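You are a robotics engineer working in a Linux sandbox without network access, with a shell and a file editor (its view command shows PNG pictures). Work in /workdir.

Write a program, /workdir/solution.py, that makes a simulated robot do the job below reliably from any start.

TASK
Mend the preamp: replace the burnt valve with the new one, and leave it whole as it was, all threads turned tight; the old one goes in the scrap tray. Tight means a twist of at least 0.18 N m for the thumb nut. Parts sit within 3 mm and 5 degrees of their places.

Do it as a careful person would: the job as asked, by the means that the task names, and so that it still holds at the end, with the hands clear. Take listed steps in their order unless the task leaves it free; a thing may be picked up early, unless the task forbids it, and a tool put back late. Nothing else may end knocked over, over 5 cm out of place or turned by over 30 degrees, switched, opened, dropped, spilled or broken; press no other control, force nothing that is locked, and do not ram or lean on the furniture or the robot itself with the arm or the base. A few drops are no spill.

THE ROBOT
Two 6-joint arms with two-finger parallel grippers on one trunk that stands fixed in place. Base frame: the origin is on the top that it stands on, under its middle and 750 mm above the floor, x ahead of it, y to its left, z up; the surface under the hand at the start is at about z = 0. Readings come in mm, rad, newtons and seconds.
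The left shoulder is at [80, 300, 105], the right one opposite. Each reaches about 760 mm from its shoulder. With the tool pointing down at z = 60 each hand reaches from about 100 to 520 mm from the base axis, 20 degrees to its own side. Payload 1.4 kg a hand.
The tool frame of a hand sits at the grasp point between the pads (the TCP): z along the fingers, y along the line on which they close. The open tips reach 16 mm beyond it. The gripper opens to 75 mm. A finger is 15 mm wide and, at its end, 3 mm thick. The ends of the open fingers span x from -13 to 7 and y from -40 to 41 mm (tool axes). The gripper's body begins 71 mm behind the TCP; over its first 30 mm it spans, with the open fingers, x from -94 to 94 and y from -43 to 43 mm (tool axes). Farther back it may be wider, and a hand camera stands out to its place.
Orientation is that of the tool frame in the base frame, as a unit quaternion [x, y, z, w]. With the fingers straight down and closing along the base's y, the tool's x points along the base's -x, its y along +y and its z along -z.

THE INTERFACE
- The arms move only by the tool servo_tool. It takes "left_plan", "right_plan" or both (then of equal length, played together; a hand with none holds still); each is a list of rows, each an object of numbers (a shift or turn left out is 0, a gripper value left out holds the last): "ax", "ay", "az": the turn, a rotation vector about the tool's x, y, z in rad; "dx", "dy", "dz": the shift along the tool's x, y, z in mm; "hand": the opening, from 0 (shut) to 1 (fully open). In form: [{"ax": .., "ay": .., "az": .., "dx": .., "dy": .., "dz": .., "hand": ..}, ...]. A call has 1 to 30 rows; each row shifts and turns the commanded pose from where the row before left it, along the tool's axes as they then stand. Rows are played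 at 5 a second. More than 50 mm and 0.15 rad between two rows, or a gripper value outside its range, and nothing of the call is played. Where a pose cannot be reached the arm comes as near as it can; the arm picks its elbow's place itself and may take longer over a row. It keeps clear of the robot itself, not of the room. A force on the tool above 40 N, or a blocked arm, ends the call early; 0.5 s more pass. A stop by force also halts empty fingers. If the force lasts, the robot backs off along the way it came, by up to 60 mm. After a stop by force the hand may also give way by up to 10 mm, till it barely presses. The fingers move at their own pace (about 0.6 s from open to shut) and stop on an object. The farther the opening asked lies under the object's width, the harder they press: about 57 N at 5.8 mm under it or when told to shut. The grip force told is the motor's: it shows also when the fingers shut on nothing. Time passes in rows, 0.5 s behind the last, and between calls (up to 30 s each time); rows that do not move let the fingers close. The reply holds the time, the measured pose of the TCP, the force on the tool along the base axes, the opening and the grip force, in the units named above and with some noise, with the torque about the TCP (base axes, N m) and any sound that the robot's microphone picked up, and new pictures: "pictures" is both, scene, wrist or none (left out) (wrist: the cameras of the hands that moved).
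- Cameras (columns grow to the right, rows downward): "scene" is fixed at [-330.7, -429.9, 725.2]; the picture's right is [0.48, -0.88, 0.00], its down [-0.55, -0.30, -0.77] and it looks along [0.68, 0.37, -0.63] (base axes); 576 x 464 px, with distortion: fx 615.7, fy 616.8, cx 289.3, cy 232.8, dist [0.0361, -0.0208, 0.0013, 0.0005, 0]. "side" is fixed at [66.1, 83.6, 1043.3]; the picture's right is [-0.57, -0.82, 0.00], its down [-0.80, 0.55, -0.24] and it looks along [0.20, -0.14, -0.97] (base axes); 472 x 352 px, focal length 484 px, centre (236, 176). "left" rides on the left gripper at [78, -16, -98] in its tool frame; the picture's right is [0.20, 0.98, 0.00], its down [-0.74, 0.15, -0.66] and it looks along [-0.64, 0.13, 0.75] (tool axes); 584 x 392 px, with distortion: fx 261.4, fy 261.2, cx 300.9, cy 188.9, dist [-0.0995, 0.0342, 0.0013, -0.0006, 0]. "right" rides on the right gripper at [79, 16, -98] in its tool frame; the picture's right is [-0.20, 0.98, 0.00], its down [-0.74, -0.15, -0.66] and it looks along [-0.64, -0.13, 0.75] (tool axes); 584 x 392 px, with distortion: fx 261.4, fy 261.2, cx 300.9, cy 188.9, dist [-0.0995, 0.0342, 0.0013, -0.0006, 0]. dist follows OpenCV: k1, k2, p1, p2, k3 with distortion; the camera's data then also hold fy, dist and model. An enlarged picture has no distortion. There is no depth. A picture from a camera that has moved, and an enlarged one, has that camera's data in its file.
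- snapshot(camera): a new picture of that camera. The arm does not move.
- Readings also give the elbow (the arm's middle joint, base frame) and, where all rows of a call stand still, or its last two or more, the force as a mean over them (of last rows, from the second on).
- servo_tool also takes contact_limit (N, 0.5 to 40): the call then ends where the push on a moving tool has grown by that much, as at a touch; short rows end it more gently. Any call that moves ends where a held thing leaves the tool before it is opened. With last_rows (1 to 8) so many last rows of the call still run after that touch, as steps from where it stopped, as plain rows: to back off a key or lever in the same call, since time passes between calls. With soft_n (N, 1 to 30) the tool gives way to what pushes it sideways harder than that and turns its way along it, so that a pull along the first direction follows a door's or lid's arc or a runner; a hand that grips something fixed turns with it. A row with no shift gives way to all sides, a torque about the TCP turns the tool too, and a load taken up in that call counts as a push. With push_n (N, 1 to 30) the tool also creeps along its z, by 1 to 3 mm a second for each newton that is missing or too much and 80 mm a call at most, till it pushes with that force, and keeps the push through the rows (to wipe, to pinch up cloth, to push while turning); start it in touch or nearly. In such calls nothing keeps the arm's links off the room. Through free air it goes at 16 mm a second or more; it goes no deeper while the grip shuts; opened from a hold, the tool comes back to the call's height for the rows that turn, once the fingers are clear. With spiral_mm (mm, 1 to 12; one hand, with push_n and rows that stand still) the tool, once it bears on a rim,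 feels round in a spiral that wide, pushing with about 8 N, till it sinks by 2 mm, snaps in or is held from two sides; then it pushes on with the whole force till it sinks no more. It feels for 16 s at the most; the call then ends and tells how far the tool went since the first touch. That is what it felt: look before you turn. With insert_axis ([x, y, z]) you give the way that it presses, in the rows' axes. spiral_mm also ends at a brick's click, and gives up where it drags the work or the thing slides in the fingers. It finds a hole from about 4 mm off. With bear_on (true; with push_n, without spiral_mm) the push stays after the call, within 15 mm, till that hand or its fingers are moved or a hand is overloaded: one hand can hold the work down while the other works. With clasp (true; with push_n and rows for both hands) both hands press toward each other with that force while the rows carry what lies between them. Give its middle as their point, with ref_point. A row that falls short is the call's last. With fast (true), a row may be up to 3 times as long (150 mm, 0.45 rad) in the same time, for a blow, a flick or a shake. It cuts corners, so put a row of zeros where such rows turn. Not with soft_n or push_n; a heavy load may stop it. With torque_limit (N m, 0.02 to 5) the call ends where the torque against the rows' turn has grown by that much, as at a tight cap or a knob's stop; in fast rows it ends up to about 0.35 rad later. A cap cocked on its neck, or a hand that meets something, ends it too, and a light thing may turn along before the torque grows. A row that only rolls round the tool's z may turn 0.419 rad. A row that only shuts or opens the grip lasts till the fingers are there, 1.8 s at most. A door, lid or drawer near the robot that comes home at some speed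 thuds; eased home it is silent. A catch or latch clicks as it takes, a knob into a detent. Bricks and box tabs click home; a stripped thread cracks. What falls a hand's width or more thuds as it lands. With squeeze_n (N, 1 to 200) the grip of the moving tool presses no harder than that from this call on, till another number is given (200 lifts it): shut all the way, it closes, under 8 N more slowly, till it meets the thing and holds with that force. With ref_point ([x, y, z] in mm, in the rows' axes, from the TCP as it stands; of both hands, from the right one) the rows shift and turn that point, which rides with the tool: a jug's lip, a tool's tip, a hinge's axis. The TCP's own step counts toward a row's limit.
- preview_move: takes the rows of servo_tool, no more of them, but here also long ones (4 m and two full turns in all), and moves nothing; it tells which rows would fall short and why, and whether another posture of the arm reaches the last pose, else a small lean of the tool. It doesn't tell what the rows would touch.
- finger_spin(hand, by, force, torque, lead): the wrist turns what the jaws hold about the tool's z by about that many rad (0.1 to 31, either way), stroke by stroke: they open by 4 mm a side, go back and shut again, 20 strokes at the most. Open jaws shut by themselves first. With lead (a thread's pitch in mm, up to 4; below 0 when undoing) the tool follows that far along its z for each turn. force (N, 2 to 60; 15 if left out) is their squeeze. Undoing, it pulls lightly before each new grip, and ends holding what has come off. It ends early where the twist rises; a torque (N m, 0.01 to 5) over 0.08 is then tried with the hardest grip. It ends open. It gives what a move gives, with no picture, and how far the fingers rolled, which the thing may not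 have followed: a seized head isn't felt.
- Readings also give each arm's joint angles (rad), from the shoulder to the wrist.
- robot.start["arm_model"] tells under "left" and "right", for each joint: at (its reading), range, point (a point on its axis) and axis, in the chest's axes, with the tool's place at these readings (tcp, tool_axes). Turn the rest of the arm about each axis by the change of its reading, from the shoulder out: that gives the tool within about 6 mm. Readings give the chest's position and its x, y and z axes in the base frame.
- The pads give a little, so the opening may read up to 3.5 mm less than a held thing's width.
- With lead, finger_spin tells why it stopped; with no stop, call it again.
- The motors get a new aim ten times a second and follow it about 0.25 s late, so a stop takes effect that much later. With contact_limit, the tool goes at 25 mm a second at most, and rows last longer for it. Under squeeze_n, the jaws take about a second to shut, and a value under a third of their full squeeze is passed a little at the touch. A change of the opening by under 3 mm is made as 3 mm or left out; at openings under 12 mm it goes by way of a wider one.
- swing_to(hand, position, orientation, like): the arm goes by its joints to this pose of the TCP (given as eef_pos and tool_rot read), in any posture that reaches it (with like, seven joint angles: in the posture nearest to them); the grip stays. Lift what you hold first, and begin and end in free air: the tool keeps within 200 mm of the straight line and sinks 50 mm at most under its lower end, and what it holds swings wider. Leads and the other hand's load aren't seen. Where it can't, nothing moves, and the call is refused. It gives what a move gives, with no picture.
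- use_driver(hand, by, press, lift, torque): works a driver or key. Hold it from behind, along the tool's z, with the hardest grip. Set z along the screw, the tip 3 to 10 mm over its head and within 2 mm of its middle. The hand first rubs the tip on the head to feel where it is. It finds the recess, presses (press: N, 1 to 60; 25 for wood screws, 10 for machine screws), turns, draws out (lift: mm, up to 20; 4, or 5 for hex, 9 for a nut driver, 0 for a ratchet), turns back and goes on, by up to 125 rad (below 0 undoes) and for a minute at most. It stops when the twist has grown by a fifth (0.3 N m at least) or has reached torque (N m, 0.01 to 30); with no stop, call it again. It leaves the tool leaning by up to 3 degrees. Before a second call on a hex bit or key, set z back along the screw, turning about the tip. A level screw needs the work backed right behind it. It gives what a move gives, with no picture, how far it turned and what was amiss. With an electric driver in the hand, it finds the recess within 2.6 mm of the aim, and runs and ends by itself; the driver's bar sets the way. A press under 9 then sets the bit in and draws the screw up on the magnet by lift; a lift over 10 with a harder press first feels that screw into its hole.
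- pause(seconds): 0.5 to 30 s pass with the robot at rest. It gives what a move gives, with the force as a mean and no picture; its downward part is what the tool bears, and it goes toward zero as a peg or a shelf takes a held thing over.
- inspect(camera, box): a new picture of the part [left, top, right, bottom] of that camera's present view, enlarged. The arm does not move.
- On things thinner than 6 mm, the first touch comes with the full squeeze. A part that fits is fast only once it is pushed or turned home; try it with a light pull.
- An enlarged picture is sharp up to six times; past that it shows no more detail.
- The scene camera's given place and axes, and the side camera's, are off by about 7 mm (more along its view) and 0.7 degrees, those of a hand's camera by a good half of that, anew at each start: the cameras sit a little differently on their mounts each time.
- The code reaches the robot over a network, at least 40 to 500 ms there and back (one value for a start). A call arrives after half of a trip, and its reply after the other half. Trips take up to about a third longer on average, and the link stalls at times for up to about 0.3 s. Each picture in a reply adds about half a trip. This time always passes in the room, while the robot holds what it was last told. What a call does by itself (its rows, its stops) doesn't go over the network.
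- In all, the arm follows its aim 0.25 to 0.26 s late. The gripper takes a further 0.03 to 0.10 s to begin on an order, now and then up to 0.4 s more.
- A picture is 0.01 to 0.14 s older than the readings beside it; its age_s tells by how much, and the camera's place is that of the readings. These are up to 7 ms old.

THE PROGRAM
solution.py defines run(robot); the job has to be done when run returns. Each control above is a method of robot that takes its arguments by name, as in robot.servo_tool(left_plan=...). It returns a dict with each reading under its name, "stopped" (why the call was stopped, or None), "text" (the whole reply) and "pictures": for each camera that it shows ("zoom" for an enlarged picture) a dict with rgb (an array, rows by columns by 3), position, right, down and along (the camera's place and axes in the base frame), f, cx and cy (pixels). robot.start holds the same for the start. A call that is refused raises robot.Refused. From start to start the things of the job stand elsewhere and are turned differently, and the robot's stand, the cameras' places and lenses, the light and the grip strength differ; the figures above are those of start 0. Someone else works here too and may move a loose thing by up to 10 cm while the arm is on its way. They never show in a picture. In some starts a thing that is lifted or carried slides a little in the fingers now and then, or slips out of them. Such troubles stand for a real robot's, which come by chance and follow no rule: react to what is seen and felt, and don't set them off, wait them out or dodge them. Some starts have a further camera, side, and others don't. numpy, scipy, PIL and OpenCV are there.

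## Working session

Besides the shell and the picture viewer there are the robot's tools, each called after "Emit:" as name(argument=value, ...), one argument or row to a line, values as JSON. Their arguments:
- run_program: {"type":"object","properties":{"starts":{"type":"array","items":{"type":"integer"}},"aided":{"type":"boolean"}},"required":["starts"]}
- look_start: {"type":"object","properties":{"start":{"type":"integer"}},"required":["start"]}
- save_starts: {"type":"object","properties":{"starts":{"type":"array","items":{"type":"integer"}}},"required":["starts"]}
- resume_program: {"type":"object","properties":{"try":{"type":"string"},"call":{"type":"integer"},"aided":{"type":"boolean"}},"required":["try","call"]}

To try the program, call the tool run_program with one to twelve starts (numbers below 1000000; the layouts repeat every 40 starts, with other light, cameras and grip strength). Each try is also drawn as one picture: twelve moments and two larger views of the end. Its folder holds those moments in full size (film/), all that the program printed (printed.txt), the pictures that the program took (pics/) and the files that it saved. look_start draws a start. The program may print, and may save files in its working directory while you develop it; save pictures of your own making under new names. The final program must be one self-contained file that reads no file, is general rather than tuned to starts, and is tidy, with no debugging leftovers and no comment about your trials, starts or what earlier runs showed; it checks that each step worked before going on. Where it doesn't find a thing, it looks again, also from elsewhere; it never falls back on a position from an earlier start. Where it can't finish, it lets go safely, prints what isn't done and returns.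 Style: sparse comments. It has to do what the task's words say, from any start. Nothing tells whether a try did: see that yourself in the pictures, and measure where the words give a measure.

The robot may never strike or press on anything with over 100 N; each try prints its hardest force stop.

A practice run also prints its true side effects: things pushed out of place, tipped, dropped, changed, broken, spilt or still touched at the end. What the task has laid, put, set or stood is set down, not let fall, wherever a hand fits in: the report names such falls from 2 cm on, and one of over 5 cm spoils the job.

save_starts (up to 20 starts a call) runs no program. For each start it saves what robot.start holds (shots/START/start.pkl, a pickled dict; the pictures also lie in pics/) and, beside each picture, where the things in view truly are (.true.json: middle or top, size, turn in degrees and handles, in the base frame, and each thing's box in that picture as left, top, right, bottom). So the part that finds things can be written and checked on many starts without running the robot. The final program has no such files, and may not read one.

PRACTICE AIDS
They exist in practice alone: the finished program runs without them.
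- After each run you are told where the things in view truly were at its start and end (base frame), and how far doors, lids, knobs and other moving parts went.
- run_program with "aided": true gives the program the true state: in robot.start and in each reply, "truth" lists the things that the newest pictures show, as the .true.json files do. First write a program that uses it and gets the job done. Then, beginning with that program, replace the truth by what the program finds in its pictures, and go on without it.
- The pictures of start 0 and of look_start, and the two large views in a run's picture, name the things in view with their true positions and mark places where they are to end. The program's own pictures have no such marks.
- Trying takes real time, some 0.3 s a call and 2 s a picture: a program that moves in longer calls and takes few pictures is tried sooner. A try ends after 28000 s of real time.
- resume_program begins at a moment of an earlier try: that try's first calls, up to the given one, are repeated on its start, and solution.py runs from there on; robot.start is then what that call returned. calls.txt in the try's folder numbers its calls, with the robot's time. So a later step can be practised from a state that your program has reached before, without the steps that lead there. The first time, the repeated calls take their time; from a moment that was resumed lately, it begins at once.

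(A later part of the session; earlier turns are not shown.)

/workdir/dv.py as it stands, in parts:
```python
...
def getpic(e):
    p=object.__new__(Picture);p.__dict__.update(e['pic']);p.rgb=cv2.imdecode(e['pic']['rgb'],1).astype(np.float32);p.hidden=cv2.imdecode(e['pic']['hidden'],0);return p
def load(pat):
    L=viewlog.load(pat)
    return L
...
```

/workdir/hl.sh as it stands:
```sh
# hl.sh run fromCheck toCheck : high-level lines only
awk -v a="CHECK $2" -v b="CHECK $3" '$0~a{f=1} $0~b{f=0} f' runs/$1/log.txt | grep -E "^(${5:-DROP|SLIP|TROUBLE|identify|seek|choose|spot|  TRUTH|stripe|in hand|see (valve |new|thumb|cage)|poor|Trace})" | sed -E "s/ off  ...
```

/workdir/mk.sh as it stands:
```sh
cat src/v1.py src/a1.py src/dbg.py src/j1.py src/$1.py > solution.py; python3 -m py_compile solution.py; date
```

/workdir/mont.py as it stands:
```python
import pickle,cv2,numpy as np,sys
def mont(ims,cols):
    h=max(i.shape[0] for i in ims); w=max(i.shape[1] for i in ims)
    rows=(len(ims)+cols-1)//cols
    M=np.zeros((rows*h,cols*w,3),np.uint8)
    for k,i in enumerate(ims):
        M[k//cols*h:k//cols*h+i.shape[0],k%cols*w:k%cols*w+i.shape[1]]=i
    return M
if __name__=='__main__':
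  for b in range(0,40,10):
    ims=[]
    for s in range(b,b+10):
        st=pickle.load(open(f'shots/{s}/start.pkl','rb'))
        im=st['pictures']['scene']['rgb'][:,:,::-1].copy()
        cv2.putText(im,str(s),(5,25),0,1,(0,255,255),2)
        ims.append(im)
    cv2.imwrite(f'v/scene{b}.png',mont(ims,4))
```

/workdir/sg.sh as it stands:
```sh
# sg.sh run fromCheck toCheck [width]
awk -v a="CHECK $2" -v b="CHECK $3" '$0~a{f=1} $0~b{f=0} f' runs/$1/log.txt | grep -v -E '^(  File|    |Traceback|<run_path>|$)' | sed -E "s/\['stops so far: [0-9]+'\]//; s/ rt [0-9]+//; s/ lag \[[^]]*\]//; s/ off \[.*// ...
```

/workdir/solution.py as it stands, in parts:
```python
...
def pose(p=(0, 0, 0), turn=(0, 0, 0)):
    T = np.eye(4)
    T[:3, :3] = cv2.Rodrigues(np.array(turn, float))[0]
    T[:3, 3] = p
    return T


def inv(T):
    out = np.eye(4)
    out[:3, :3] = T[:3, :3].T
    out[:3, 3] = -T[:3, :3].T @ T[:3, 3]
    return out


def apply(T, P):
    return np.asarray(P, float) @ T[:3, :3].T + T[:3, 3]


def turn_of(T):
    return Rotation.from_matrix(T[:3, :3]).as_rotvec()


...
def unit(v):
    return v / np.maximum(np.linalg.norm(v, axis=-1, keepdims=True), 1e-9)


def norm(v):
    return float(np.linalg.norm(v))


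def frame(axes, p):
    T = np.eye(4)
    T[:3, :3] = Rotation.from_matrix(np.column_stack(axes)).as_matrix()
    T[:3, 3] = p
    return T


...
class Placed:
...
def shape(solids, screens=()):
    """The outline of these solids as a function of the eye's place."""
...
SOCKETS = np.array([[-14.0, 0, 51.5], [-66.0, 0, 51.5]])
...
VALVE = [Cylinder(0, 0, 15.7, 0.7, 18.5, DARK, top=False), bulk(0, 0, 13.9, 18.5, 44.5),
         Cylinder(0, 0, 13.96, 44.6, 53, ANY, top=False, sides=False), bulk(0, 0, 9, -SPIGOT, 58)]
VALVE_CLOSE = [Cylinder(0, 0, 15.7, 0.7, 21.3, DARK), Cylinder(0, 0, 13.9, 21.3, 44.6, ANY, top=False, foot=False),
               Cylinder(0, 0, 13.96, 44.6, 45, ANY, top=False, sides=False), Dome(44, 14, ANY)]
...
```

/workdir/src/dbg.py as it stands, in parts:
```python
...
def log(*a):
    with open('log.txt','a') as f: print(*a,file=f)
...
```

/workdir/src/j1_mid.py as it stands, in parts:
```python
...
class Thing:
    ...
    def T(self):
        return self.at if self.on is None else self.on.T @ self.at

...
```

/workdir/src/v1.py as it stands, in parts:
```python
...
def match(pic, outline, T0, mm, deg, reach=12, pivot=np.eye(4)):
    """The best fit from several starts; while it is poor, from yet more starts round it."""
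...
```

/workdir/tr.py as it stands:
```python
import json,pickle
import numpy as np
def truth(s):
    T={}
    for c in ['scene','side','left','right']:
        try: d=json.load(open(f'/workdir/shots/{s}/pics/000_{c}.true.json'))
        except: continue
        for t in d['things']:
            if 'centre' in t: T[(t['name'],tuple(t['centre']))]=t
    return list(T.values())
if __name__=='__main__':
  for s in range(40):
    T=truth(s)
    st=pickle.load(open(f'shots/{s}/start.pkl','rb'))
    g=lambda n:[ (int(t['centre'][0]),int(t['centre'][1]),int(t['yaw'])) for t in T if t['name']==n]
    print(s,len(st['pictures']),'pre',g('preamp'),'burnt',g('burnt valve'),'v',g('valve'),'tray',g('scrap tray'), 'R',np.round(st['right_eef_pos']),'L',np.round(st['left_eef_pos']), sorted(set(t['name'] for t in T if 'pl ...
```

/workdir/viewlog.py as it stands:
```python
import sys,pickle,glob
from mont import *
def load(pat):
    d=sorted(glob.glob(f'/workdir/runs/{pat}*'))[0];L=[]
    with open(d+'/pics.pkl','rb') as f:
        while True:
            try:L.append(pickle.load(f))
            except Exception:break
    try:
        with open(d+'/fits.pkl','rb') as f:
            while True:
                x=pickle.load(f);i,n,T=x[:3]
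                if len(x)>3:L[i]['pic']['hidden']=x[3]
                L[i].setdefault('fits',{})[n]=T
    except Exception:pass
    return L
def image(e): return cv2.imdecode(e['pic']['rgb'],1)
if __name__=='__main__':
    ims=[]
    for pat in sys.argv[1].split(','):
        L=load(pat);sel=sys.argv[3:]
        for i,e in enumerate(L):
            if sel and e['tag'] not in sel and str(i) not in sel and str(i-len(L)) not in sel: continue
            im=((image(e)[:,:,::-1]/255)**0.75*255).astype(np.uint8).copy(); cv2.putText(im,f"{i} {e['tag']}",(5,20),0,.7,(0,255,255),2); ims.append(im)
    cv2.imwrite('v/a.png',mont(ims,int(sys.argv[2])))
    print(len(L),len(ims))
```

View /workdir/v/a.png

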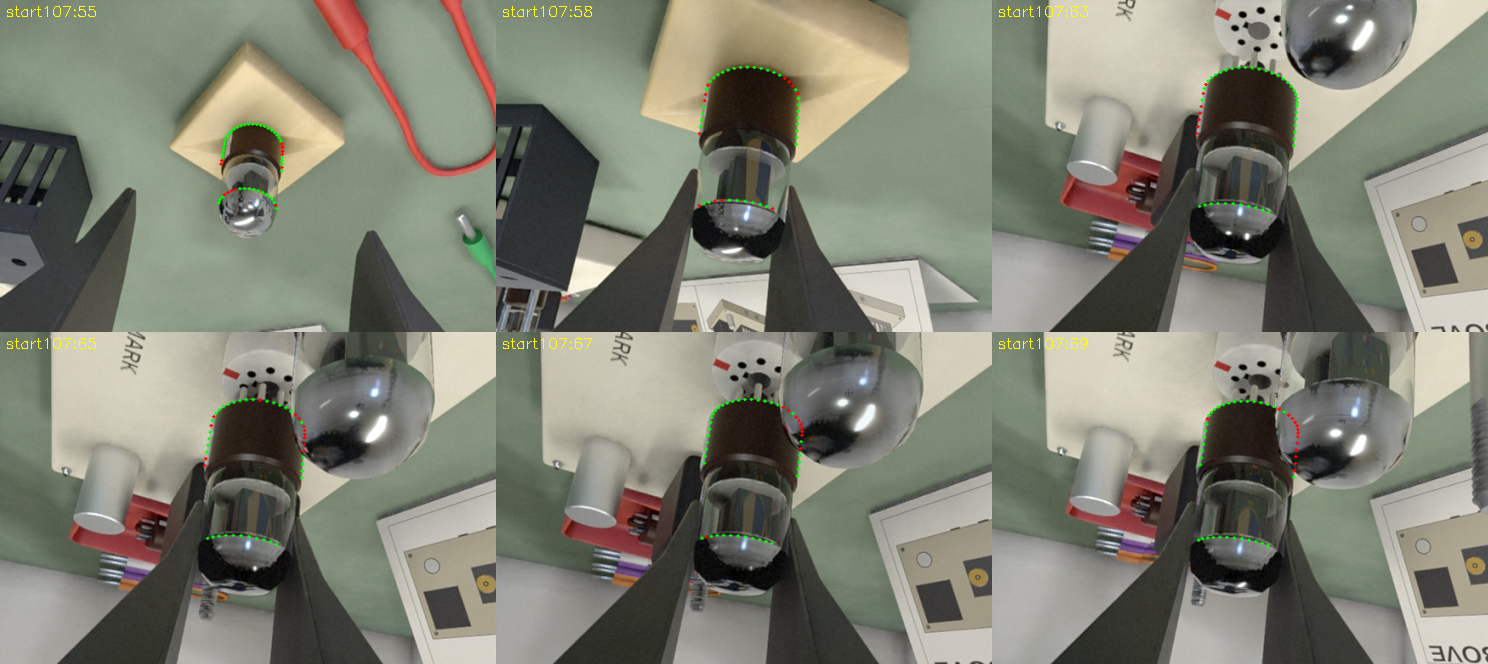

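```bash
cd /workdir; cat > t_ih.py <<'E'
import glob,re,sys,numpy as np
n=0;tot=0
for d in sorted(sum([glob.glob('runs/%s_*'%r) for r in sys.argv[1:]],[])):
    last=None
    for l in open(d+'/log.txt'):
        if l.startswith(('choose','range','CHECK')) and not(last and last[0]=='thumb nut' and l.startswith('range')): last=None
        m=re.match(r'in hand (.*?) (\d+) (\d+) ([\d.]+) (\d+) \[(.*?)\] axis \[(.*?)\]',l)
        if not m: continue
        v=np.array((m[6]+' '+m[7]).split(),float);tot+=1
        if (last and last[0]==m[1] and (np.abs(v-last[1]).max()>1.6)) or m[3]=='64':
            n+=1;print(d[5:],m[1],m[2],'reach',m[3],m[4],m[5],'d',np.round(v-last[1],1) if last and last[0]==m[1] else ('first',v))
        last=(m[1],v)
print(n,tot)
E
python3 t_ih.py 016 023 025 | cut -c1-120
```

```text
016_start101 new valve 44 reach 40 0.91 42 d [ 2.1  1.7 -1.6  1.8 -0.8]
016_start101 new valve 47 reach 10 0.93 43 d [-0.6 -0.2 -0.3 -1.7 -0.2]
016_start101 cage 67 reach 10 0.98 56 d [ 0.1 -0.1 -0.1 -1.9  0.3]
016_start101 cage 71 reach 10 0.97 64 d [ 0.1 -0.1 -0.2 -1.6  0.1]
016_start101 cage 73 reach 10 0.90 69 d [ 0.  -0.1 -0.7 -1.6  0. ]
016_start101 cage 77 reach 10 0.82 62 d [ 0.2  0.  -1.8 -0.1 -0.1]
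016_start104 new valve 55 reach 40 0.59 30 d [ 2.9  0.1  8.6 -2.5 -1. ]
016_start104 new valve 59 reach 40 0.53 27 d [-3.4 -1.9  2.2 -1.9 -0.5]
016_start104 new valve 61 reach 40 0.51 26 d [-1.7 -0.5  1.2 -2.3 -0.3]
016_start105 new valve 48 reach 40 0.68 32 d [-1.2 -0.8  0.5 -2.1  1. ]
016_start106 cage 27 reach 10 0.95 35 d [-0.3  1.3  4.1  1.7  0.3]
016_start106 cage 29 reach 10 0.93 41 d [ 0.1 -1.   1.9 -0.2 -1.2]
016_start106 new valve 49 reach 40 0.65 30 d [-0.4  0.2 -0.8 -1.9  0.6]
016_start108 new valve 44 reach 40 0.87 40 d [ 2.2  1.9 -1.9  1.8 -0.8]
016_start109 cage 65 reach 10 0.97 63 d [-0.4  0.2  8.3  2.  -1. ]
016_start8 thumb nut 12 reach 10 1.00 39 d [ 0.9 -0.1 -0.5  1.7  0.1]
016_start8 cage 66 reach 10 1.00 85 d [-0.   0.1  2.4  0.4  0. ]
016_start8 thumb nut 102 reach 10 0.93 38 d [-0.1 -0.4  1.9 -0.8  0.1]
023_start104 valve 35 reach 64 0.83 39 d ('first', array([ -1.27,   0.62,  41.73, -14.59,  -0.2 ]))
023_start106 valve 34 reach 64 0.85 40 d ('first', array([ -1.62,   0.66,  41.89, -14.75,   0.  ]))
023_start106 cage 67 reach 10 0.95 39 d [-0.1  0.5  4.3  1.  -0.5]
023_start109 valve 34 reach 64 0.85 39 d ('first', array([ -1.92,   0.71,  41.39, -14.4 ,   0.23]))
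023_start109 cage 64 reach 10 1.00 62 d [-0.1  0.1  3.   0.5 -0.5]
023_start110 thumb nut 12 reach 10 0.88 36 d [ 0.1 -0.   0.3  1.8 -0. ]
023_start110 valve 34 reach 64 0.84 41 d ('first', array([ 2.200e+00, -3.000e-02,  4.715e+01, -1.737e+01,  1.000e-02]))
023_start110 cage 64 reach 10 0.97 89 d [-0.1  0.   4.4  0.7 -0. ]
023_start112 valve 35 reach 64 0.84 41 d ('first', array([  3.18,  -0.22,  46.59, -17.38,   0.23]))
023_start112 thumb nut 99 reach 10 0.97 39 d [ 1.  -0.2  1.9  0.8 -0.2]
023_start5 thumb nut 12 reach 10 0.97 39 d [1.2 0.  0.2 2.3 0. ]
023_start8 valve 34 reach 64 0.81 38 d ('first', array([ -2.48,   0.69,  41.61, -14.6 ,   0.1 ]))
025_start101 valve 55 reach 64 0.81 39 d ('first', array([  2.98,  -0.2 ,  46.64, -16.97,   0.49]))
025_start102 valve 42 reach 64 0.81 39 d ('first', array([ 3.570e+00, -3.000e-02,  4.620e+01, -1.713e+01, -5.000e-02]))
025_start102 new valve 65 reach 10 0.80 52 d [1.9 0.1 0.6 0.2 0.3]
025_start102 new valve 105 reach 64 0.88 42 d [ 2.   0.4 -0.5  2.6 -0.6]
025_start103 valve 41 reach 64 0.80 37 d ('first', array([ -1.47,   0.67,  42.16, -14.56,  -0.23]))
025_start103 thumb nut 149 reach 64 0.73 30 d ('first', array([ 0.3 ,  2.77, 17.8 , 21.86, -0.22]))
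025_start107 valve 41 reach 64 0.83 39 d ('first', array([ -2.78,   0.7 ,  42.77, -14.68,   0.08]))
025_start107 new valve 67 reach 64 0.81 39 d [-5.4 -2.2  2.9 -3.7 -0.1]
025_start107 new valve 74 reach 64 0.78 39 d [-2.1 -0.7  1.8  0.2  0.1]
025_start111 new valve 54 reach 64 0.75 48 d ('first', array([ -3.75,  -0.12,  36.8 , -54.59,   1.74]))
025_start111 new valve 69 reach 64 0.90 47 d [ 2.1  0.2 -0.4  2.3 -0. ]
025_start114 cage 45 reach 10 1.00 56 d [-0.1  0.4  3.6  0.5 -0.8]
025_start114 valve 51 reach 64 0.81 38 d ('first', array([ -2.97,   0.79,  42.04, -14.39,   0.27]))
025_start114 new valve 61 reach 64 0.98 47 d [1.4 0.8 8.1 0.7 1. ]
025_start114 cage 159 reach 10 0.98 50 d [-0.1  0.5  6.2  1.5 -1.4]
025_start116 valve 48 reach 64 0.85 40 d ('first', array([ -1.27,   0.63,  43.19, -14.67,  -0.18]))
025_start116 thumb nut 105 reach 10 0.95 39 d [ 0.2 -1.8  0.4  0.1  0.1]
025_start117 new valve 67 reach 64 0.78 51 d ('first', array([-4.130e+00,  4.000e-02,  3.702e+01, -5.350e+01, -3.300e-01
025_start119 valve 92 reach 64 0.79 37 d ('first', array([ -1.1 ,   0.65,  41.94, -14.86,  -0.08]))
025_start119 new valve 113 reach 64 0.85 33 d [ 2.2 -0.6 -3.6 -0.2 -0.4]
025_start119 new valve 124 reach 64 0.78 39 d ('first', array([ -1.95,   0.54,  37.32, -44.11,  -0.86]))
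025_start119 new valve 129 reach 64 0.78 40 d [-1.9 -0.2  0.8  0.  -0.2]
025_start5 thumb nut 33 reach 10 0.95 37 d [ 0.5 -0.  -0.4  2.   0.3]
53 1075
```

```bash
cd /workdir; cat ov.py | head -30; sed -n 1,25p t_stat.py; grep -h "in hand new valve" runs/023_start1{04,12}/log.txt runs/025_start114/log.txt | cut -c1-100
```

```text
"""ov.py cols scale run:idx,idx run:idx ... -> v/a.png with the logged fits drawn"""
from dv import *
ims=[];cols=int(sys.argv[1]);sc=float(sys.argv[2])
for a in sys.argv[3:]:
    r,ids=a.split(':');L=load(r)
    for i in ids.split(','):
        e=L[int(i)];pic=getpic(e);im=cv2.resize(((pic.rgb[:,:,::-1]/255)**.7*255).astype(np.uint8),None,fx=sc,fy=sc,interpolation=cv2.INTER_CUBIC if sc>1 else cv2.INTER_AREA)
        for n,(T,rows) in e.get('fits',{}).items():
            if rows is not None: im=draw(pic,lambda eye:rows,T,sc,im)
        cv2.putText(im,f"{r[4:]}:{int(i)%len(L)}",(5,16),0,.5,(0,255,255),1);ims.append(im)
cv2.imwrite('v/a.png',mont(ims,cols))
import glob,re,sys,numpy as np,collections,json
D=collections.defaultdict(list)
for d in sorted(glob.glob('runs/%s*'%sys.argv[1])):
    for l in open(d+'/log.txt'):
        m=re.match(r'see (.*) (left|right) \d+ ([\d.]+) (\d+)',l)
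        if m: D['see '+m[1]+' '+m[2]].append((float(m[3]),int(m[4])))
        m=re.match(r'in hand (.*) \d+ (\d+) ([\d.]+) (\d+) \[',l)
        if m: D['hand '+m[1]+' '+m[2]].append((float(m[3]),int(m[4])))
        m=re.match(r'measure (.*) \d+ ([\d.]+) (\d+) \[',l)
        if m: D['meas '+m[1]].append((float(m[2]),int(m[3])))
for k,v in sorted(D.items()):
    v=np.array(v);print('%-28s n=%4d share'%(k,len(v)),np.percentile(v[:,0],[0,2,10,50]).round(2),'count',np.percentile(v[:,1],[0,2,10,50]).round())
in hand new valve 44 10 0.87 41 [-0.37  0.11 43.79] axis [-27.78  -0.21]
in hand new valve 45 10 0.98 46 [-0.56  0.24 43.48] axis [-28.52  -0.46]
in hand new valve 49 10 0.94 44 [-0.33  0.37 43.34] axis [-28.37  -0.42]
in hand new valve 51 10 0.94 44 [-0.23  0.38 43.28] axis [-28.32  -0.34]
in hand new valve 53 10 0.94 44 [-0.2   0.39 43.27] axis [-28.3  -0.3]
in hand new valve 44 10 0.94 44 [ 0.77  0.22 44.4 ] axis [-27.55   0.55]
in hand new valve 45 10 0.98 46 [ 1.23  0.5  43.96] axis [-27.25   0.33]
in hand new valve 49 10 0.87 41 [ 1.04  0.83 43.37] axis [-28.44  -0.03]
in hand new valve 51 10 0.89 42 [ 1.13  0.87 43.33] axis [-28.43   0.06]
in hand new valve 53 10 0.91 43 [ 1.2   0.87 43.29] axis [-28.39   0.14]
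in hand new valve 60 10 0.98 47 [ 0.96  0.28 44.66] axis [-28.39   0.34]
in hand new valve 61 64 0.98 47 [ 2.33  1.03 52.77] axis [-27.7    1.33]
in hand new valve 71 10 0.75 48 [-7.88  0.04 36.44] axis [-55.34  -0.67]
in hand new valve 72 10 0.83 52 [-7.23  0.23 36.47] axis [-55.36  -0.49]
in hand new valve 128 10 0.87 41 [-6.28  0.31 38.41] axis [-45.93   0.88]
in hand new valve 131 10 0.85 40 [-6.9   0.21 37.57] axis [-45.43   0.75]
in hand new valve 133 10 0.83 39 [-6.6   0.26 37.49] axis [-45.4   0.8]
in hand new valve 140 10 0.96 45 [-0.71  0.01 44.92] axis [-20.19  -2.32]
in hand new valve 141 10 0.98 46 [-0.53  0.63 44.25] axis [-19.85  -2.29]
in hand new valve 145 10 0.96 45 [-0.79  0.71 43.87] axis [-20.39  -2.49]
in hand new valve 147 10 0.92 44 [-0.38  1.01 43.98] axis [-19.63  -2.12]
in hand new valve 149 10 0.94 45 [-0.4   0.97 43.81] axis [-19.9  -2. ]
in hand new valve 151 10 0.94 45 [-0.26  1.18 43.86] axis [-19.47  -1.86]
```

```bash
cd /workdir; cat dv.py | head -30; cat > t_ih2.py <<'E'
from dv import *
import glob,re
import solution as S
from solution import *
def at_of(rows):
    m=np.unique(rows[:,6:9].round(3),axis=0)
    m=m[np.argsort(-m[:,2])];z=unit(m[-1]-m[0]);y=unit(Y-z*(z@Y));return frame([np.cross(y,z),y,z],m[0]-9.6*z)
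res={}
for d in sorted(sum([glob.glob('runs/%s_*'%r) for r in sys.argv[1:]],[])):
    L=load(d[5:]);ids=[];first=True
    for l in open(d+'/log.txt'):
        if l.startswith('choose'): first=True
        m=re.match(r'in hand new valve (\d+)',l)
        if m: ids.append((int(m[1]),first));first=False
    line_={}
    for i,first in ids:
        e=L[i];T,rows=e['fits']['new valve'];pic=getpic(e)
        if first: nom=at_of(rows)
        if abs(nom[2,2])<0.75: continue
        scr=[]
        if 'preamp' in L[i-1].get('fits',{}) and np.abs(L[i-1]['q']-e['q']).max()<1e-3:
            P=e['mount']@L[i-1]['fits']['preamp'][0]
            so=max(SOCKETS,key=lambda s:norm((apply(P,s)-nom[:3,3])-nom[:3,2]*((apply(P,s)-nom[:3,3])@nom[:3,2])))
            scr=[Placed(s,P@pose(so)) for s in VALVE]
        for name,sol in (('A',VALVE),('B',VALVE_CLOSE)):
            ol=shape([Placed(s,nom) for s in sol],scr)
            f=match(pic,ol,inv(e['mount']),(1.5,1,1.5),(1.5,2,1.5),10)
            D=inv(nom)@e['mount']@f.T@nom
            v=np.r_[D[:3,3],np.degrees(turn_of(D))[:2],f.share]
            res.setdefault(name,[]).append(v);line_.setdefault(name,[]).append(v)
    if line_: print(d[5:],*[(k,np.median(v,0).round(1).tolist(),np.ptp(v,axis=0).round(1).tolist()[:5]) for k,v in line_.items()])
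for k,v in res.items():
    v=np.array(v);print(k,np.median(v,0),1.48*np.median(np.abs(v-np.median(v,0)),0),np.percentile(v[:,5],[0,5,25]))
E
sh mk.sh e7; python3 t_ih2.py 016 023 2>&1 | sed 's/, / /g' | cut -c1-200
```

```text
import pickle,glob,sys
exec(open('/workdir/src/v1.py').read()+open('/workdir/src/a1.py').read()+open('/workdir/src/j1.py').read())
log=lambda *a:None
from mont import mont
np.set_printoptions(precision=2,suppress=True,linewidth=170)
def toolpose(rd,side):
    T=np.eye(4);T[:3,:3]=Rotation.from_quat(rd[side+'_tool_rot']).as_matrix();T[:3,3]=rd[side+'_eef_pos'];return T
def draw(pic,outline,T,sc=2,im=None,gamma=0.7):
    if im is None:
        im=cv2.resize(((pic.rgb[:,:,::-1]/255)**gamma*255).astype(np.uint8),None,fx=sc,fy=sc,interpolation=cv2.INTER_CUBIC)
    rows,uv,n=in_picture(pic,outline(inv(T)[:3,3]),T)
    if len(rows)==0: return im
    o,c=seek_edges(pic,rows,uv,n,2)
    for p,a,b in zip(uv,o,c):
        q=((p+0.5)*sc-0.5)*16
        cv2.circle(im,(int(q[0]),int(q[1])),16,(0,255,0) if abs(a)<1 and b>0.15 else (0,0,255),-1,cv2.LINE_AA,4)
    return im
def logs(pat): return pickle.load(open(glob.glob(f'/workdir/runs/{pat}/log.pkl')[0],'rb'))
NOM={'right':pose([78.6,16.3,-98.3],rad([-29.51,-36.24,96.81])),'left':pose([78.6,-16.3,-98.7],rad([-34.34,-27.98,74.72]))}
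_V,_G=pickle.load(open('/workdir/fing.pkl','rb'))
def mount(side,s):
    x=[g[2] for g in _G if g[:2]==(side,s)][0];return NOM[side]@pose(x[:3],x[3:])
def hide_hand(pic,M,w,side):
    m=np.array([1,1 if side=='right' else -1,1])
    for a,sg in((_V[:7],-1),(_V[7:14],1)):
        for idx in ((2,3,4,5,6),(0,1,2,6)):
            pic.hide(apply(inv(M),(np.vstack([a[list(idx)]]+([[[7,0,-70],[-45,0,-70],[6,sg*25,-72]]] if 0 in idx else [[[7,0,-13]]]))+sg*Y*w/2)*m))
    pic.hide(apply(inv(M),np.array([[7,-62,-64],[7,0,-64],[0,62,-70],[25,62,-100],[25,-62,-100]])*m))
def truth_pose(tr,name='preamp'):
    t=[t for t in tr if t['name']==name][0];return pose(t['centre'][:2]+[0],Z*rad(t['yaw']))
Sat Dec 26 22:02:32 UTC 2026
016_start100 ('A' [-0.4 -0.8 0.5 0.1 0.3 0.9] [1.9 0.5 1.4 0.9 1.6]) ('B' [-0.5 -0.9 -0.1 -0.0 -0.4 0.7] [2.3 0.6 1.3 1.3 3.0])
016_start101 ('A' [-0.5 -1.1 0.8 -0.3 0.4 0.9] [1.3 0.1 0.8 0.9 1.8]) ('B' [-1.2 -1.2 0.2 -0.5 0.3 0.7] [3.7 0.8 1.2 0.7 3.5])
016_start102 ('A' [-0.9 1.5 -0.1 0.4 0.1 0.9] [0.8 0.1 0.2 0.2 1.1]) ('B' [-0.7 1.5 -0.3 0.4 0.2 0.7] [3.1 0.4 0.7 1.0 3.8])
016_start103 ('A' [-1.7 0.0 0.4 -0.0 0.8 0.9] [0.8 0.2 0.4 0.2 1.2]) ('B' [-1.2 0.0 0.2 -0.0 -1.1 0.7] [2.3 0.4 0.9 0.7 3.2])
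016_start104 ('A' [-0.5 3.2 0.0 1.6 0.5 0.5] [3.9 3.6 2.4 2.8 2.4]) ('B' [-0.5 3.1 0.4 1.8 0.2 0.4] [5.6 3.3 3.8 2.8 5.6])
016_start105 ('A' [-1.8 -1.7 0.3 -1.7 1.3 0.9] [2.2 1.4 1.3 2.5 3.4]) ('B' [-2.2 -1.8 -0.4 -2.1 2.5 0.7] [4.7 1.8 2.5 2.2 5.1])
016_start106 ('A' [-0.5 -0.4 1.2 -0.5 0.5 0.8] [1.6 0.6 0.8 0.9 2.3]) ('B' [-0.4 -0.3 0.4 -0.4 0.6 0.7] [4.9 3.2 1.6 2.6 5.5])
016_start107 ('A' [-0.8 -0.6 0.4 -0.2 0.3 0.9] [1.4 0.2 0.8 0.7 2.0]) ('B' [-1.1 -0.7 -0.4 -0.5 0.3 0.7] [2.3 0.4 1.2 1.0 2.3])
016_start108 ('A' [-0.7 -0.1 0.4 0.1 0.8 0.8] [1.1 0.1 0.7 0.7 1.5]) ('B' [-0.8 -0.2 0.6 0.1 0.4 0.6] [1.7 0.3 0.8 1.4 1.5])
016_start109 ('A' [-0.5 0.1 0.8 -0.0 0.2 0.9] [1.1 0.2 0.7 0.7 1.4]) ('B' [-0.1 0.1 0.1 -0.0 -0.5 0.7] [2.6 0.5 1.4 0.8 2.1])
016_start5 ('A' [-0.5 -0.1 0.6 0.3 0.4 0.9] [1.1 0.1 0.4 0.5 1.8]) ('B' [0.2 -0.1 0.4 0.3 -0.9 0.7] [2.3 0.3 1.0 0.8 2.7])
016_start8 ('A' [-1.0 -0.5 0.7 -0.2 0.4 0.9] [1.2 0.2 0.6 0.6 1.9]) ('B' [-1.1 -0.5 0.5 -0.2 0.4 0.7] [1.9 0.4 1.1 0.9 3.5])
023_start104 ('A' [0.2 -0.5 0.7 0.0 -0.2 0.9] [0.7 0.1 0.4 0.3 1.1]) ('B' [0.9 -0.4 -0.3 -0.2 -1.8 0.7] [1.9 0.3 1.2 1.5 2.3])
023_start105 ('A' [-0.8 -1.7 -0.0 -0.4 0.4 0.9] [1.2 0.2 0.8 0.6 1.6]) ('B' [-0.2 -1.7 -0.2 -0.3 -1.1 0.7] [1.3 0.1 0.9 2.3 2.5])
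023_start106 ('A' [-0.2 0.4 0.6 -0.0 -0.3 0.9] [1.5 0.4 0.9 0.9 1.7]) ('B' [-0.6 0.5 0.7 0.1 0.5 0.7] [1.5 0.3 1.1 0.6 2.3])
023_start109 ('A' [-1.0 -1.3 -0.3 -0.1 0.3 0.9] [0.8 0.2 0.5 0.4 1.2]) ('B' [-0.4 -1.4 -1.1 -0.5 -1.3 0.7] [1.8 0.3 1.0 2.1 2.0])
023_start110 ('A' [-0.7 0.2 -0.5 0.2 -0.2 0.9] [1.0 0.1 0.6 0.6 1.3]) ('B' [-0.2 0.3 -0.6 0.5 -1.9 0.7] [0.6 0.2 0.6 1.3 3.0])
023_start112 ('A' [-0.2 -0.6 0.7 -0.3 0.0 0.9] [0.9 0.2 0.6 0.6 1.3]) ('B' [0.6 -0.5 0.1 -0.4 -1.4 0.7] [1.7 0.4 0.8 1.1 2.0])
023_start8 ('A' [-0.8 0.3 1.2 0.0 0.4 0.9] [0.7 0.3 0.4 0.4 0.9]) ('B' [0.0 0.5 1.0 0.5 -1.6 0.7] [0.8 0.4 0.9 1.7 0.8])
A [-0.6  -0.35  0.45 -0.04  0.34  0.91] [0.49 0.71 0.51 0.38 0.57 0.03] [0.4  0.5  0.87]
B [-0.49 -0.28  0.09 -0.06  0.06  0.67] [1.02 0.79 0.66 0.61 1.61 0.04] [0.32 0.39 0.64]
```

```bash
cd /workdir; sh hl.sh 025_start101 open laid 150 "vantage|identify|see |poor|choose|TROUBLE" | sed -n 4,30p; python3 ov.py 4 0.6 025_start101:56,57,63,64,67,70 025_start5:58,59; awk '/CHECK open/{f=1} /CHECK laid/{f=0} f' runs/023_start104/log.txt | grep -A8 "in hand valve 35" | cut -c1-150
```

```text
see preamp right 54 0.91 146 [ 270.22 -156.36 -0. ] -94.05
TROUBLE Trouble('let go on purpose')
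vantage [ 250. -140. 165.] 80.09812010863169 0.2782626034220098
see preamp right 56 0.94 141 [ 270.49 -156.3 0. ] -93.91
identify valve 57 0.45 45 [ 267.49 -101.53 46.78] tilt 94 next 0.36/52
identify valve 58 0.00 0 [224.26 6.28 84.32] tilt 0 next 
identify valve 59 0.56 51 [287.24 -69.36 52.79] tilt 94 next 0.00/0
identify valve 60 0.00 0 [128.26 6.28 79.5 ] tilt 0 next 
identify valve 61 0.62 56 [290.54 -96.38 54.67] tilt 94 next 0.62/48
vantage [ 285. -100. 165.] 61.63195802176053 0.6223539648463116
identify valve 62 0.42 41 [292.49 -70.26 38.99] tilt 94 next 0.00/0
vantage [ 215. -180. 165.] 77.74158277570514 0.47292550355347474
see preamp right 63 0.90 188 [ 271.21 -157.32 -0. ] -93.91
identify valve 64 0.75 77 [ 269.89 -144.55 89.3 ] tilt 0 next 0.54/42
identify valve 65 0.61 78 [273.47 -94.47 89. ] tilt 0 next 0.71/59
identify valve 66 0.00 0 [148.26 -5.72 84.32] tilt 0 next 
identify valve 67 0.73 86 [ 266.2 -150.65 79.96] tilt 0 next 0.46/56
identify valve 68 0.51 65 [ 282.5 -134.39 41.52] tilt 94 next 0.50/53
vantage [ 250. -140. 165.] 80.09812010863169 0.7193598604806977
identify valve 69 0.43 60 [ 288.47 -123.46 44.83] tilt 94 next 0.45/41
vantage [ 250. -100. 165.] 106.46955400160935 0.26297301814742247
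see preamp right 70 0.95 138 [ 270.08 -156.96 0. ] -93.55
identify valve 71 0.00 0 [ 248.26 -161.72 193.5 ] tilt 0 next 
identify valve 72 0.00 0 [288.26 -85.72 84.32] tilt 0 next 
identify valve 73 0.00 0 [160.26 -1.72 84.32] tilt 0 next 
identify valve 74 0.60 59 [275.27 -63.47 35.89] tilt 94 next 0.00/0
identify valve 75 0.00 0 [228.26 -49.72 162.32] tilt 0 next 
in hand valve 35 64 0.83 39 [-1.27  0.62 41.73] axis [-14.59  -0.2 ]
  153 right=4 t 329.4 rt 415 [ 240.5 -138.9  100.6] F [-0.6 -0.1 -0.3] T [-0.02 -0.02  0.  ] w 27.7 33.8 lag [-0.  -0.4 -0.9  0.7 -0.2  0.1]  ['heard:
  154 right=4 t 330.9 rt 417 [ 240.7 -139.1  108.2] F [-1.3  0.7 -0.2] T [ 0.02 -0.03 -0.02] w 27.7 33.6 lag [ 0.1  0.1 -0.4  0.2 -0.1  0.2]  
  155 right=3 t 332.2 rt 418 [ 239.6 -139.3  113.4] F [ 0.7 -0.1  0.3] T [-0.02 -0.01  0.  ] w 27.7 33.3 lag [ 0.1 -0.1 -0.6  0.1  0.2  0.2]  
  156 right=7 t 334.4 rt 420 [ 241.2 -139.5  145. ] F [-2.5 -0.1 -1.8] T [-0.02 -0.01 -0.04] w 27.7 34.0 lag [ 0.1  0.3 -0.4  0.1 -0.2 -0.2]  
miss 1.0
in hand valve 36 10 0.94 44 [-1.58  0.64 41.44] axis [-14.41  -0.19]
travel right [ 296.65 -388.53  114.  ] height 204 gap 21
  158 right=19 t 339.8 rt 427 [ 295.  -388.   112.6] F [-0.1  0.3  0.7] T [ 0.   -0.01  0.01] w 27.7 33.2 lag [-0.2  1.1 -0.2  0.1 -0.3  0.4]  
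```

View /workdir/v/a.png

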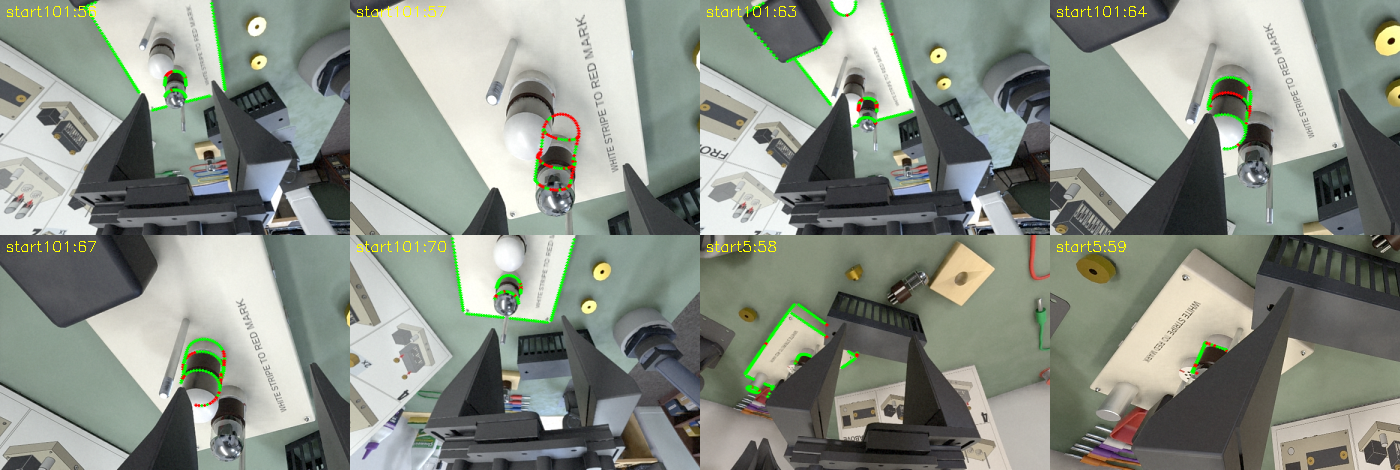

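```bash
cd /workdir; echo == 114; sh hl.sh 025_start114 tight1 tight0 150 "DROP|vantage|identify|see thumb|choose|TROUBLE|spot|travel" | sed -n 3,26p; grep -m3 "out of reach\|stopped in" <(awk '/CHECK tight1/{f=1} f' runs/025_start114/log.txt) | cut -c1-520; echo == 102; grep -B9 -A1 -m1 "force on\|40 N\|above" runs/025_start102/log.txt | sed -E "s/ off \[.*//; s/ rt [0-9]+//; s/  +/ /g" | cut -c1-260
```

```text
== 114
see thumb nut right 193 0.95 55 [179.33 73.85 19.56] 180.00
see thumb nut right 194 0.98 57 [179.31 74.11 20.5 ] 180.00
spot thumb nut [150. 120.] -12.10779938225458 gap 35.750292455339256
travel right [160.49 117.19 48.9 ] height 189 gap 11
DROP tight1 [161. 116. 173.]
TROUBLE Trouble('let go on purpose')
vantage [180. 60. 165.] 91.55072842606067 0.6042640926259285
travel right [180. 60. 165.] height 171 gap 49
identify thumb nut 197 0.88 90 [226.74 90.98 13.31] tilt 180 next 0.82/62
choose 3 [0.]
travel right [222.56 89.31 60.31] height 116 gap 30
see thumb nut right 198 1.00 58 [224.36 90.92 20.5 ] 179.99
see thumb nut right 199 0.98 56 [223.15 91.07 19.81] 179.99
spot thumb nut [195. 120.] -17.83125246388325 gap 36.13602991718843
travel right [205.07 116.27 50.15] height 49 gap 25
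see thumb nut right 202 0.72 42 [207.06 118.08 20.93] 92.01
vantage [215. 20. 165.] 24.141111831275108 0.5792302209442132
travel right [215. 20. 165.] height 113 gap 21
identify thumb nut 204 0.88 81 [199.03 118.97 14.43] tilt 90 next 0.00/0
choose 8 [0.]
travel right [194.77 120.42 64.43] height 114 gap 28
see thumb nut right 205 0.97 63 [206.94 117.12 16.4 ] 160.66
TROUBLE Trouble('the right arm is stopped on its way')
choose 8 [0.]
  605 right=6 t 1222.9 rt 2012 [192.5 121.3  44.7] F [-0.5 -0.4  1.2] T [-0.04  0.04 -0.03] w 44.4 0.2 lag [-0.1  1.6  4.1 -4.8  0.4  0.1]  ["right hand out of reach, approached as far as the arm can: row 4 (row 4: the arm would meet the robot's body; short by 7.0 mm and 0.0 rad)"]
  613 right=7 t 1234.4 rt 2021 [195.7 122.2  44.7] F [-0.7  0.1  0.9] T [-0.03  0.    0.  ] w 44.4 0.0 lag [-0.1  2.9  1.8 -2.3 -0.7  0.8]  ["right hand out of reach, approached as far as the arm can: row 6 (row 6: the arm would meet the robot's body; short by 7.0 mm and 0.0 rad)"]
  621 right=7 t 1245.9 rt 2029 [192.3 124.7  45.1] F [-0.2 -0.4  0.9] T [-0.06  0.    0.02] w 44.4 0.1 lag [ 0.1  2.4  2.9 -2.9 -0.4  0.5]  ["right hand out of reach, approached as far as the arm can: row 6 (row 6: the arm would meet the robot's body; short by 8.0 mm and 0.0 rad)"]
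== 102
 221 left_=1 t 439.7 [228.6 114. 68.9] F [ 0. 0.4 -0.2] T [ 0.02 -0.01 -0.03] w 46.0 0.0 lag [ 0.3 0.5 0.6 -0.6 -0.4 0.5] 
miss 0.9
 222 left_=6 t 441.6 [235. 109.8 43.9] F [ 6.4 4.4 20.2] T [-1.16 1.09 0.05] w 45.5 0.1 lag [ 0.6 3.2 3.5 -3.7 -0.9 0.5] 
miss 23.8
see new valve left 61 0.78 56 [231.56 145.19 15.45] 83.91 tool in it [-30.84 7.16 32.73]
 224 left_=12 t 446.0 [238.5 109.6 41.6] F [ 4.6 3.3 16.3] T [-0.89 0.92 0. ] w 45.5 0.0 lag [ 0.8 2.8 2.4 -2.1 -1.1 0.5] 
settle 24.0
 225 left_=12 t 449.1 [236.4 111.2 36.8] F [ 5.7 6.3 26. ] T [-1.53 1.46 0.05] w 45.5 0.1 lag [ 0.8 2.2 1.8 -1.8 -0.8 0.3] 
settle 18.6
 226 left_=1 squee=35 t 450.0 [231.4 110.7 33.3] F [0.2 0.5 0.5] T [-0.02 0.08 0.1 ] w 33.5 0.1 lag [ 1.2 4.3 3.6 -3.7 -0.7 0.5] stopped in row 1 (left hand): the force on the tool passed its limit at 40 N (the readings are from after the stop); the commanded 
TROUBLE Trouble('the left arm is stopped on its way')
```

```bash
cd /workdir; sh hl.sh 025_start102 laid plugged 150 "DROP|identify|see new|choose|TROUBLE|spot|  TRUTH|holder" | head -16; python3 ov.py 3 0.7 025_start102:60,61,62; cat t_prev.py | head -20; grep -h "preview" -r runs/0*/log.txt | head -2 | cut -c1-400; ls src
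```

```text
choose 2 [0. 0. 0.]
DROP laid [274. 160. 143.]
TROUBLE Trouble('let go on purpose')
 TRUTH [('valve', [245, -84, 73], -76, 0), ('valve', [216, 125, 15], -5, 93), ('thumb nut', [96, -106, 8], 178, 0), ('thumb nut', [129, -154, 8], -80,
identify new valve 54 0.66 97 [226.96 115.09 16.79] tilt 94 next 0.44/57
identify new valve 55 0.70 103 [226.85 115.24 16.54] tilt 94 next 0.47/54
identify new valve 56 0.00 0 [387. 193.27 79.5 ] tilt 0 next 
identify new valve 57 0.00 0 [295. 217.27 79.5 ] tilt 0 next 
identify new valve 58 0.00 0 [199. 21.27 84.32] tilt 0 next 
identify new valve 59 0.68 100 [228.19 114.97 17.3 ] tilt 94 next 0.33/41
choose 0 [0.]
see new valve left 60 0.79 58 [232.14 145.91 16.48] 83.96
see new valve left 61 0.78 56 [231.56 145.19 15.45] 83.91
TROUBLE Trouble('the left arm is stopped on its way')
 TRUTH [('valve', [245, -84, 73], -76, 0), ('valve', [224, 125, 15], -9, 93), ('thumb nut', [96, -106, 8], 178, 0), ('thumb nut', [129, -154, 8], -80,
choose 0 [0.9]
from dv import *
import re,collections
D=pickle.load(open('runs/021_start0/prev.pkl','rb'))
s=pickle.load(open('shots/0/start.pkl','rb'))
class R: start=s
a=Arm(R,'right',dict(s))
C=collections.Counter(re.sub(r'[-\d.]+','#',t.split('\n')[0])[:150] for _,_,t in D)
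for k,v in C.most_common(6):print(v,k)
print([t for _,_,t in D if 'body' in t][0][:600])
def seg(P,a,b):
    t=np.clip((P-a)@(b-a)/((b-a)@(b-a)),0,1);return np.linalg.norm(P-a-t[:,None]*(b-a),axis=1).min()
rows=[]
for q,T,t in D:
    _,P,_=a.chain(q);cam=apply(T,[[78,16,-98]]);H=apply(T,a.points(44));arm=np.vstack([np.linspace(P[2],P[3],8),np.linspace(P[3],P[5],3),np.linspace(P[5],apply(T,(-44,0,-70)),3)])
    m=re.search(r'short by ([\d.]+)',t)
    rows.append([float(m[1])+.01 if m else 0,np.degrees(q[0]),np.degrees(q[2]),seg(cam,np.array([60,-300,0.]),np.array([60,-300,100.])),seg(cam,P[1],P[2]),seg(cam,P[2],P[3]),seg(arm,np.zeros(3),np.array([-150,0,600.])),seg(cam,np.zeros(3),np.array([-150,0,600.])),Cylinder(60,-300,0,0,400,ANY).gap(H).min(),Cylinder(0,0,0,0,400,ANY).gap(H).min(),Cylinder(60,300,0,0,400,ANY).gap(H).min()])
rows=np.array(rows);print('short q1 q3 cam-base cam-upper cam-fore arm-mast cam-mast H-base H-mast H-left')
B=rows[rows[:,0]>0];print(B[np.argsort(B[:,8])].round().astype(int));print(np.percentile(rows[rows[:,0]==0],[0,1,5,20],axis=0).round().astype(int))
print('-----')
ok=rows[:,0]==0
a0.py
a1.py
a1_016.py
dbg.py
devlib.py
drop.py
e1.py
e10.py
e11.py
e12.py
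e2.py
e3.py
e4.py
e5.py
e6.py
e7.py
e8.py
e9.py
j0.py
j1.py
j1_014.py
j1_016.py
j1_019.py
j1_mid.py
v0.py
v1.py
v1_016.py
v1_019.py
```

View /workdir/v/a.png

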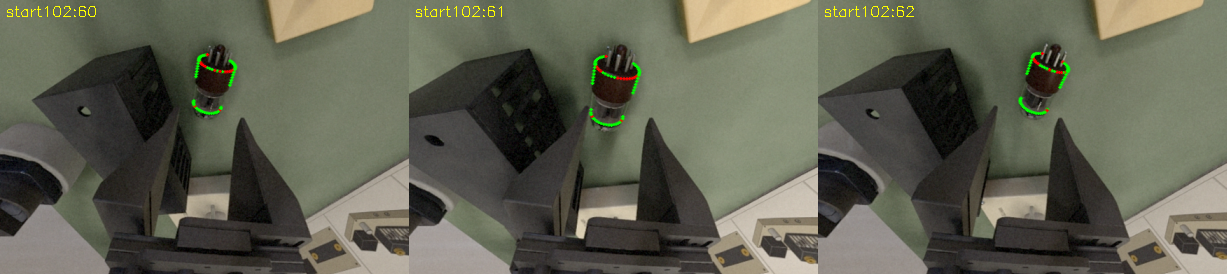

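```bash
cd /workdir; cat src/e8.py | head -30; python3 - <<'E'
import pickle,collections,re
D=pickle.load(open('/workdir/runs/021_start0/prev.pkl','rb'))
C=collections.Counter(re.sub(r'[-\d.]+','#',t)[:260] for _,_,t in D)
for k,v in C.most_common(4):print(v,repr(k))
E
grep -n "preview\|def servo_tool\|class \|def " fake.py | head -30
```

```text
def truths(arm,name):
    out={}
    for cam in (arm.side,'scene'):
        for t in arm.robot.snapshot(camera=cam).get('truth',[]):
            if name in t['name']: out[tuple(t['centre'])]=t
    return list(out.values())
def drop_and_look(job,arm,thing,name,zoom):
    p0=thing.T[:3,3].copy();r=arm.grip(50);r2=arm.call('pause',seconds=3)
    thing.on=thing.at=None
    ts=[t for t in truths(arm,name) if t['centre'][2]<119 or t['tilt']>5]
    ts=[t for t in ts if not any(norm(np.array(t['centre'])-k)<3 for k in KNOWN)]
    print('DROP',name,p0.round(),[(t['name'],t['centre'],t['yaw'],t['tilt']) for t in ts],[l for x in (r,r2) for l in x['text'].split('\n') if 'heard' in l])
    if not ts or ts[0]['centre'][2]<-20: return
    t=min(ts,key=lambda t:norm((np.array(t['centre'])-p0)[:2]));c=np.array(t['centre']);KNOWN.append(c)
    job.back_off(arm)
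    for shift in ((0,0,0),(30,-50,0)):
        job.travel(arm,job.vantage(arm,c+shift+np.array([(x,y,0) for x in(-30,30) for y in(-30,30)])))
        a=arm.masked(arm.picture());note(a,'none',np.eye(4))
        b=arm.masked(arm.picture(arm.box(apply(inv(arm.camera),c),zoom)));note(b,'none',np.eye(4))
        log('SHOT',a.index,b.index,json.dumps(t))
KNOWN=[]
@guarded
def run(robot):
    job=Job(robot);R,L=job.right,job.left
    rng=np.random.default_rng(int(robot.start['right_eef_pos'][0]*1000+robot.start['left_eef_pos'][2]*77))
    job.survey()
    job.burnt=0
    job.withdraw(R)
    job.take_new();job.in_hand(L,job.new)
    p=job.new.T[:3,3]
863 'every row is in reach'
27 "right hand would fall short: row # (row #: the arm would meet the robot's body; short by # mm and # rad; no clear posture reaches the last pose from here; it does with the tool turned by [#, #, #] rad about the base axes)"
4 "right hand would fall short: row #, # (row #: the arm would meet the robot's body; short by # mm and # rad; no clear posture reaches the last pose from here; it does with the tool turned by [#, #, #] rad about the base axes)"
4 "right hand would fall short: row #, # (row #: the arm would meet the robot's body; short by # mm and # rad; no clear posture reaches the last pose from here)"
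8:class Fake:
9:    class Refused(Exception):pass
10:    def __init__(s,n): s.start=pickle.load(open(f'/workdir/shots/{n}/start.pkl','rb'));s.n=n
11:    def snapshot(s,camera,box=None): return dict(pictures={camera:s.start['pictures'][camera]})
14:def _call(self,name,**o):
31:def _survey(job):
```

```bash
cd /workdir; for r in 016 023 025; do grep -h "^miss" runs/${r}_*/log.txt | awk '{print $2}' | sort -n | awk '{a[NR]=$1} END{print NR, a[int(NR*.5)], a[int(NR*.99)], a[NR-6],a[NR-5],a[NR-4],a[NR-3],a[NR-2],a[NR-1],a[NR]}'; done; grep -h "^settle" runs/025_*/log.txt | awk '{print $2}' | sort -n | awk '{a[NR]=$1} END{print NR, a[int(NR*.5)], a[int(NR*.9)],a[int(NR*.99)], a[NR-6],a[NR-5],a[NR-4],a[NR-3],a[NR-2],a[NR-1],a[NR]}'; grep -H -B2 -E "^miss ([89]|[1-9][0-9])\." runs/02[35]_*/log.txt | grep -v "^--" | sed -E "s/ off \[.*//; s/ rt [0-9]+//; s/  +/ /g; s/runs.//; s/.log.txt//" | cut -c1-130 | head -24
```

```text
0         
1112 1.3 5.9 7.0 7.4 7.5 7.8 7.8 8.0 9.3
1794 1.5 8.2 10.0 11.2 11.3 13.1 13.6 23.8 26.9
444 1.0 2.3 6.0 6.0 6.0 8.6 9.0 9.7 18.6 24.0
023_start105-travel left [ 274.51 -139.26 136.08] height 176 gap 15
023_start105- 186 left_=7 t 397.1 [ 272.4 -136.9 127.3] F [ 0.9 -0.7 -0.1] T [ 0.03 -0.01 0. ] w 27.1 34.9 lag [-0.4 -1.1 -0.2 -0.
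023_start105:miss 9.3
023_start109-travel left [ 250.45 -123.79 135.95] height 186 gap 19
023_start109- 183 left_=7 t 373.1 [ 250.4 -124.2 128. ] F [ 0.9 -2.8 1.1] T [ 0.04 0.02 -0.01] w 27.0 31.8 lag [-0.3 -2. 1.2 -1. -
023_start109:miss 8.0
025_start102-miss 0.9
025_start102- 222 left_=6 t 441.6 [235. 109.8 43.9] F [ 6.4 4.4 20.2] T [-1.16 1.09 0.05] w 45.5 0.1 lag [ 0.6 3.2 3.5 -3.7 -0.9 0
025_start102:miss 23.8
025_start102-miss 1.5
025_start102- 234 left_=6 t 462.3 [237.8 112.2 30.5] F [2.1 0.6 9.8] T [-0.75 0.6 -0.04] w 45.5 0.1 lag [ 0. 1.1 2.5 -2.9 0.3 -0.1
025_start102:miss 10.0
025_start102-travel left [285. 20. 165.] height 172 gap 54
025_start102- 281 left_=8 t 568.9 [284. 19.1 173. ] F [-1.1 1.2 -0.8] T [0.01 0. 0. ] w 75.0 0.1 lag [-0.4 1.5 0.1 -0.6 -0.2 -0. ]
025_start102:miss 8.2
025_start102-in hand thumb nut 181 10 1.00 31 [-3.88 -1.35 -1.57] axis [-36.96 0.36]
025_start102- 571 right=7 t 1130.5 [135.7 104.2 42.8] F [ 1. 0.5 -1.4] T [ 0.02 -0.03 0.02] w 25.5 51.9 lag [ 0. -2. -1. 1.4 0.2 -
025_start102:miss 11.3
025_start102-travel right [154.39 107.1 49.18] height 46 gap 22
025_start102- 572 right=14 t 1136.4 [151.5 107.2 39.7] F [-0.1 2.3 -0.5] T [-0.01 0.04 0.04] w 25.5 52.1 lag [ 0.3 -1.3 -0.1 0.7 1
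025_start102:miss 9.9
025_start102-in hand thumb nut 195 10 0.87 33 [-7.24 0.33 14.18] axis [-44.42 0.32]
025_start102- 604 right=7 t 1200.9 [161.3 96.8 41.5] F [-0.1 -0.7 -2.1] T [-0.01 0.01 0.03] w 25.2 52.0 lag [ 0.1 -1.9 -1.1 1.3 -0
025_start102:miss 11.2
```

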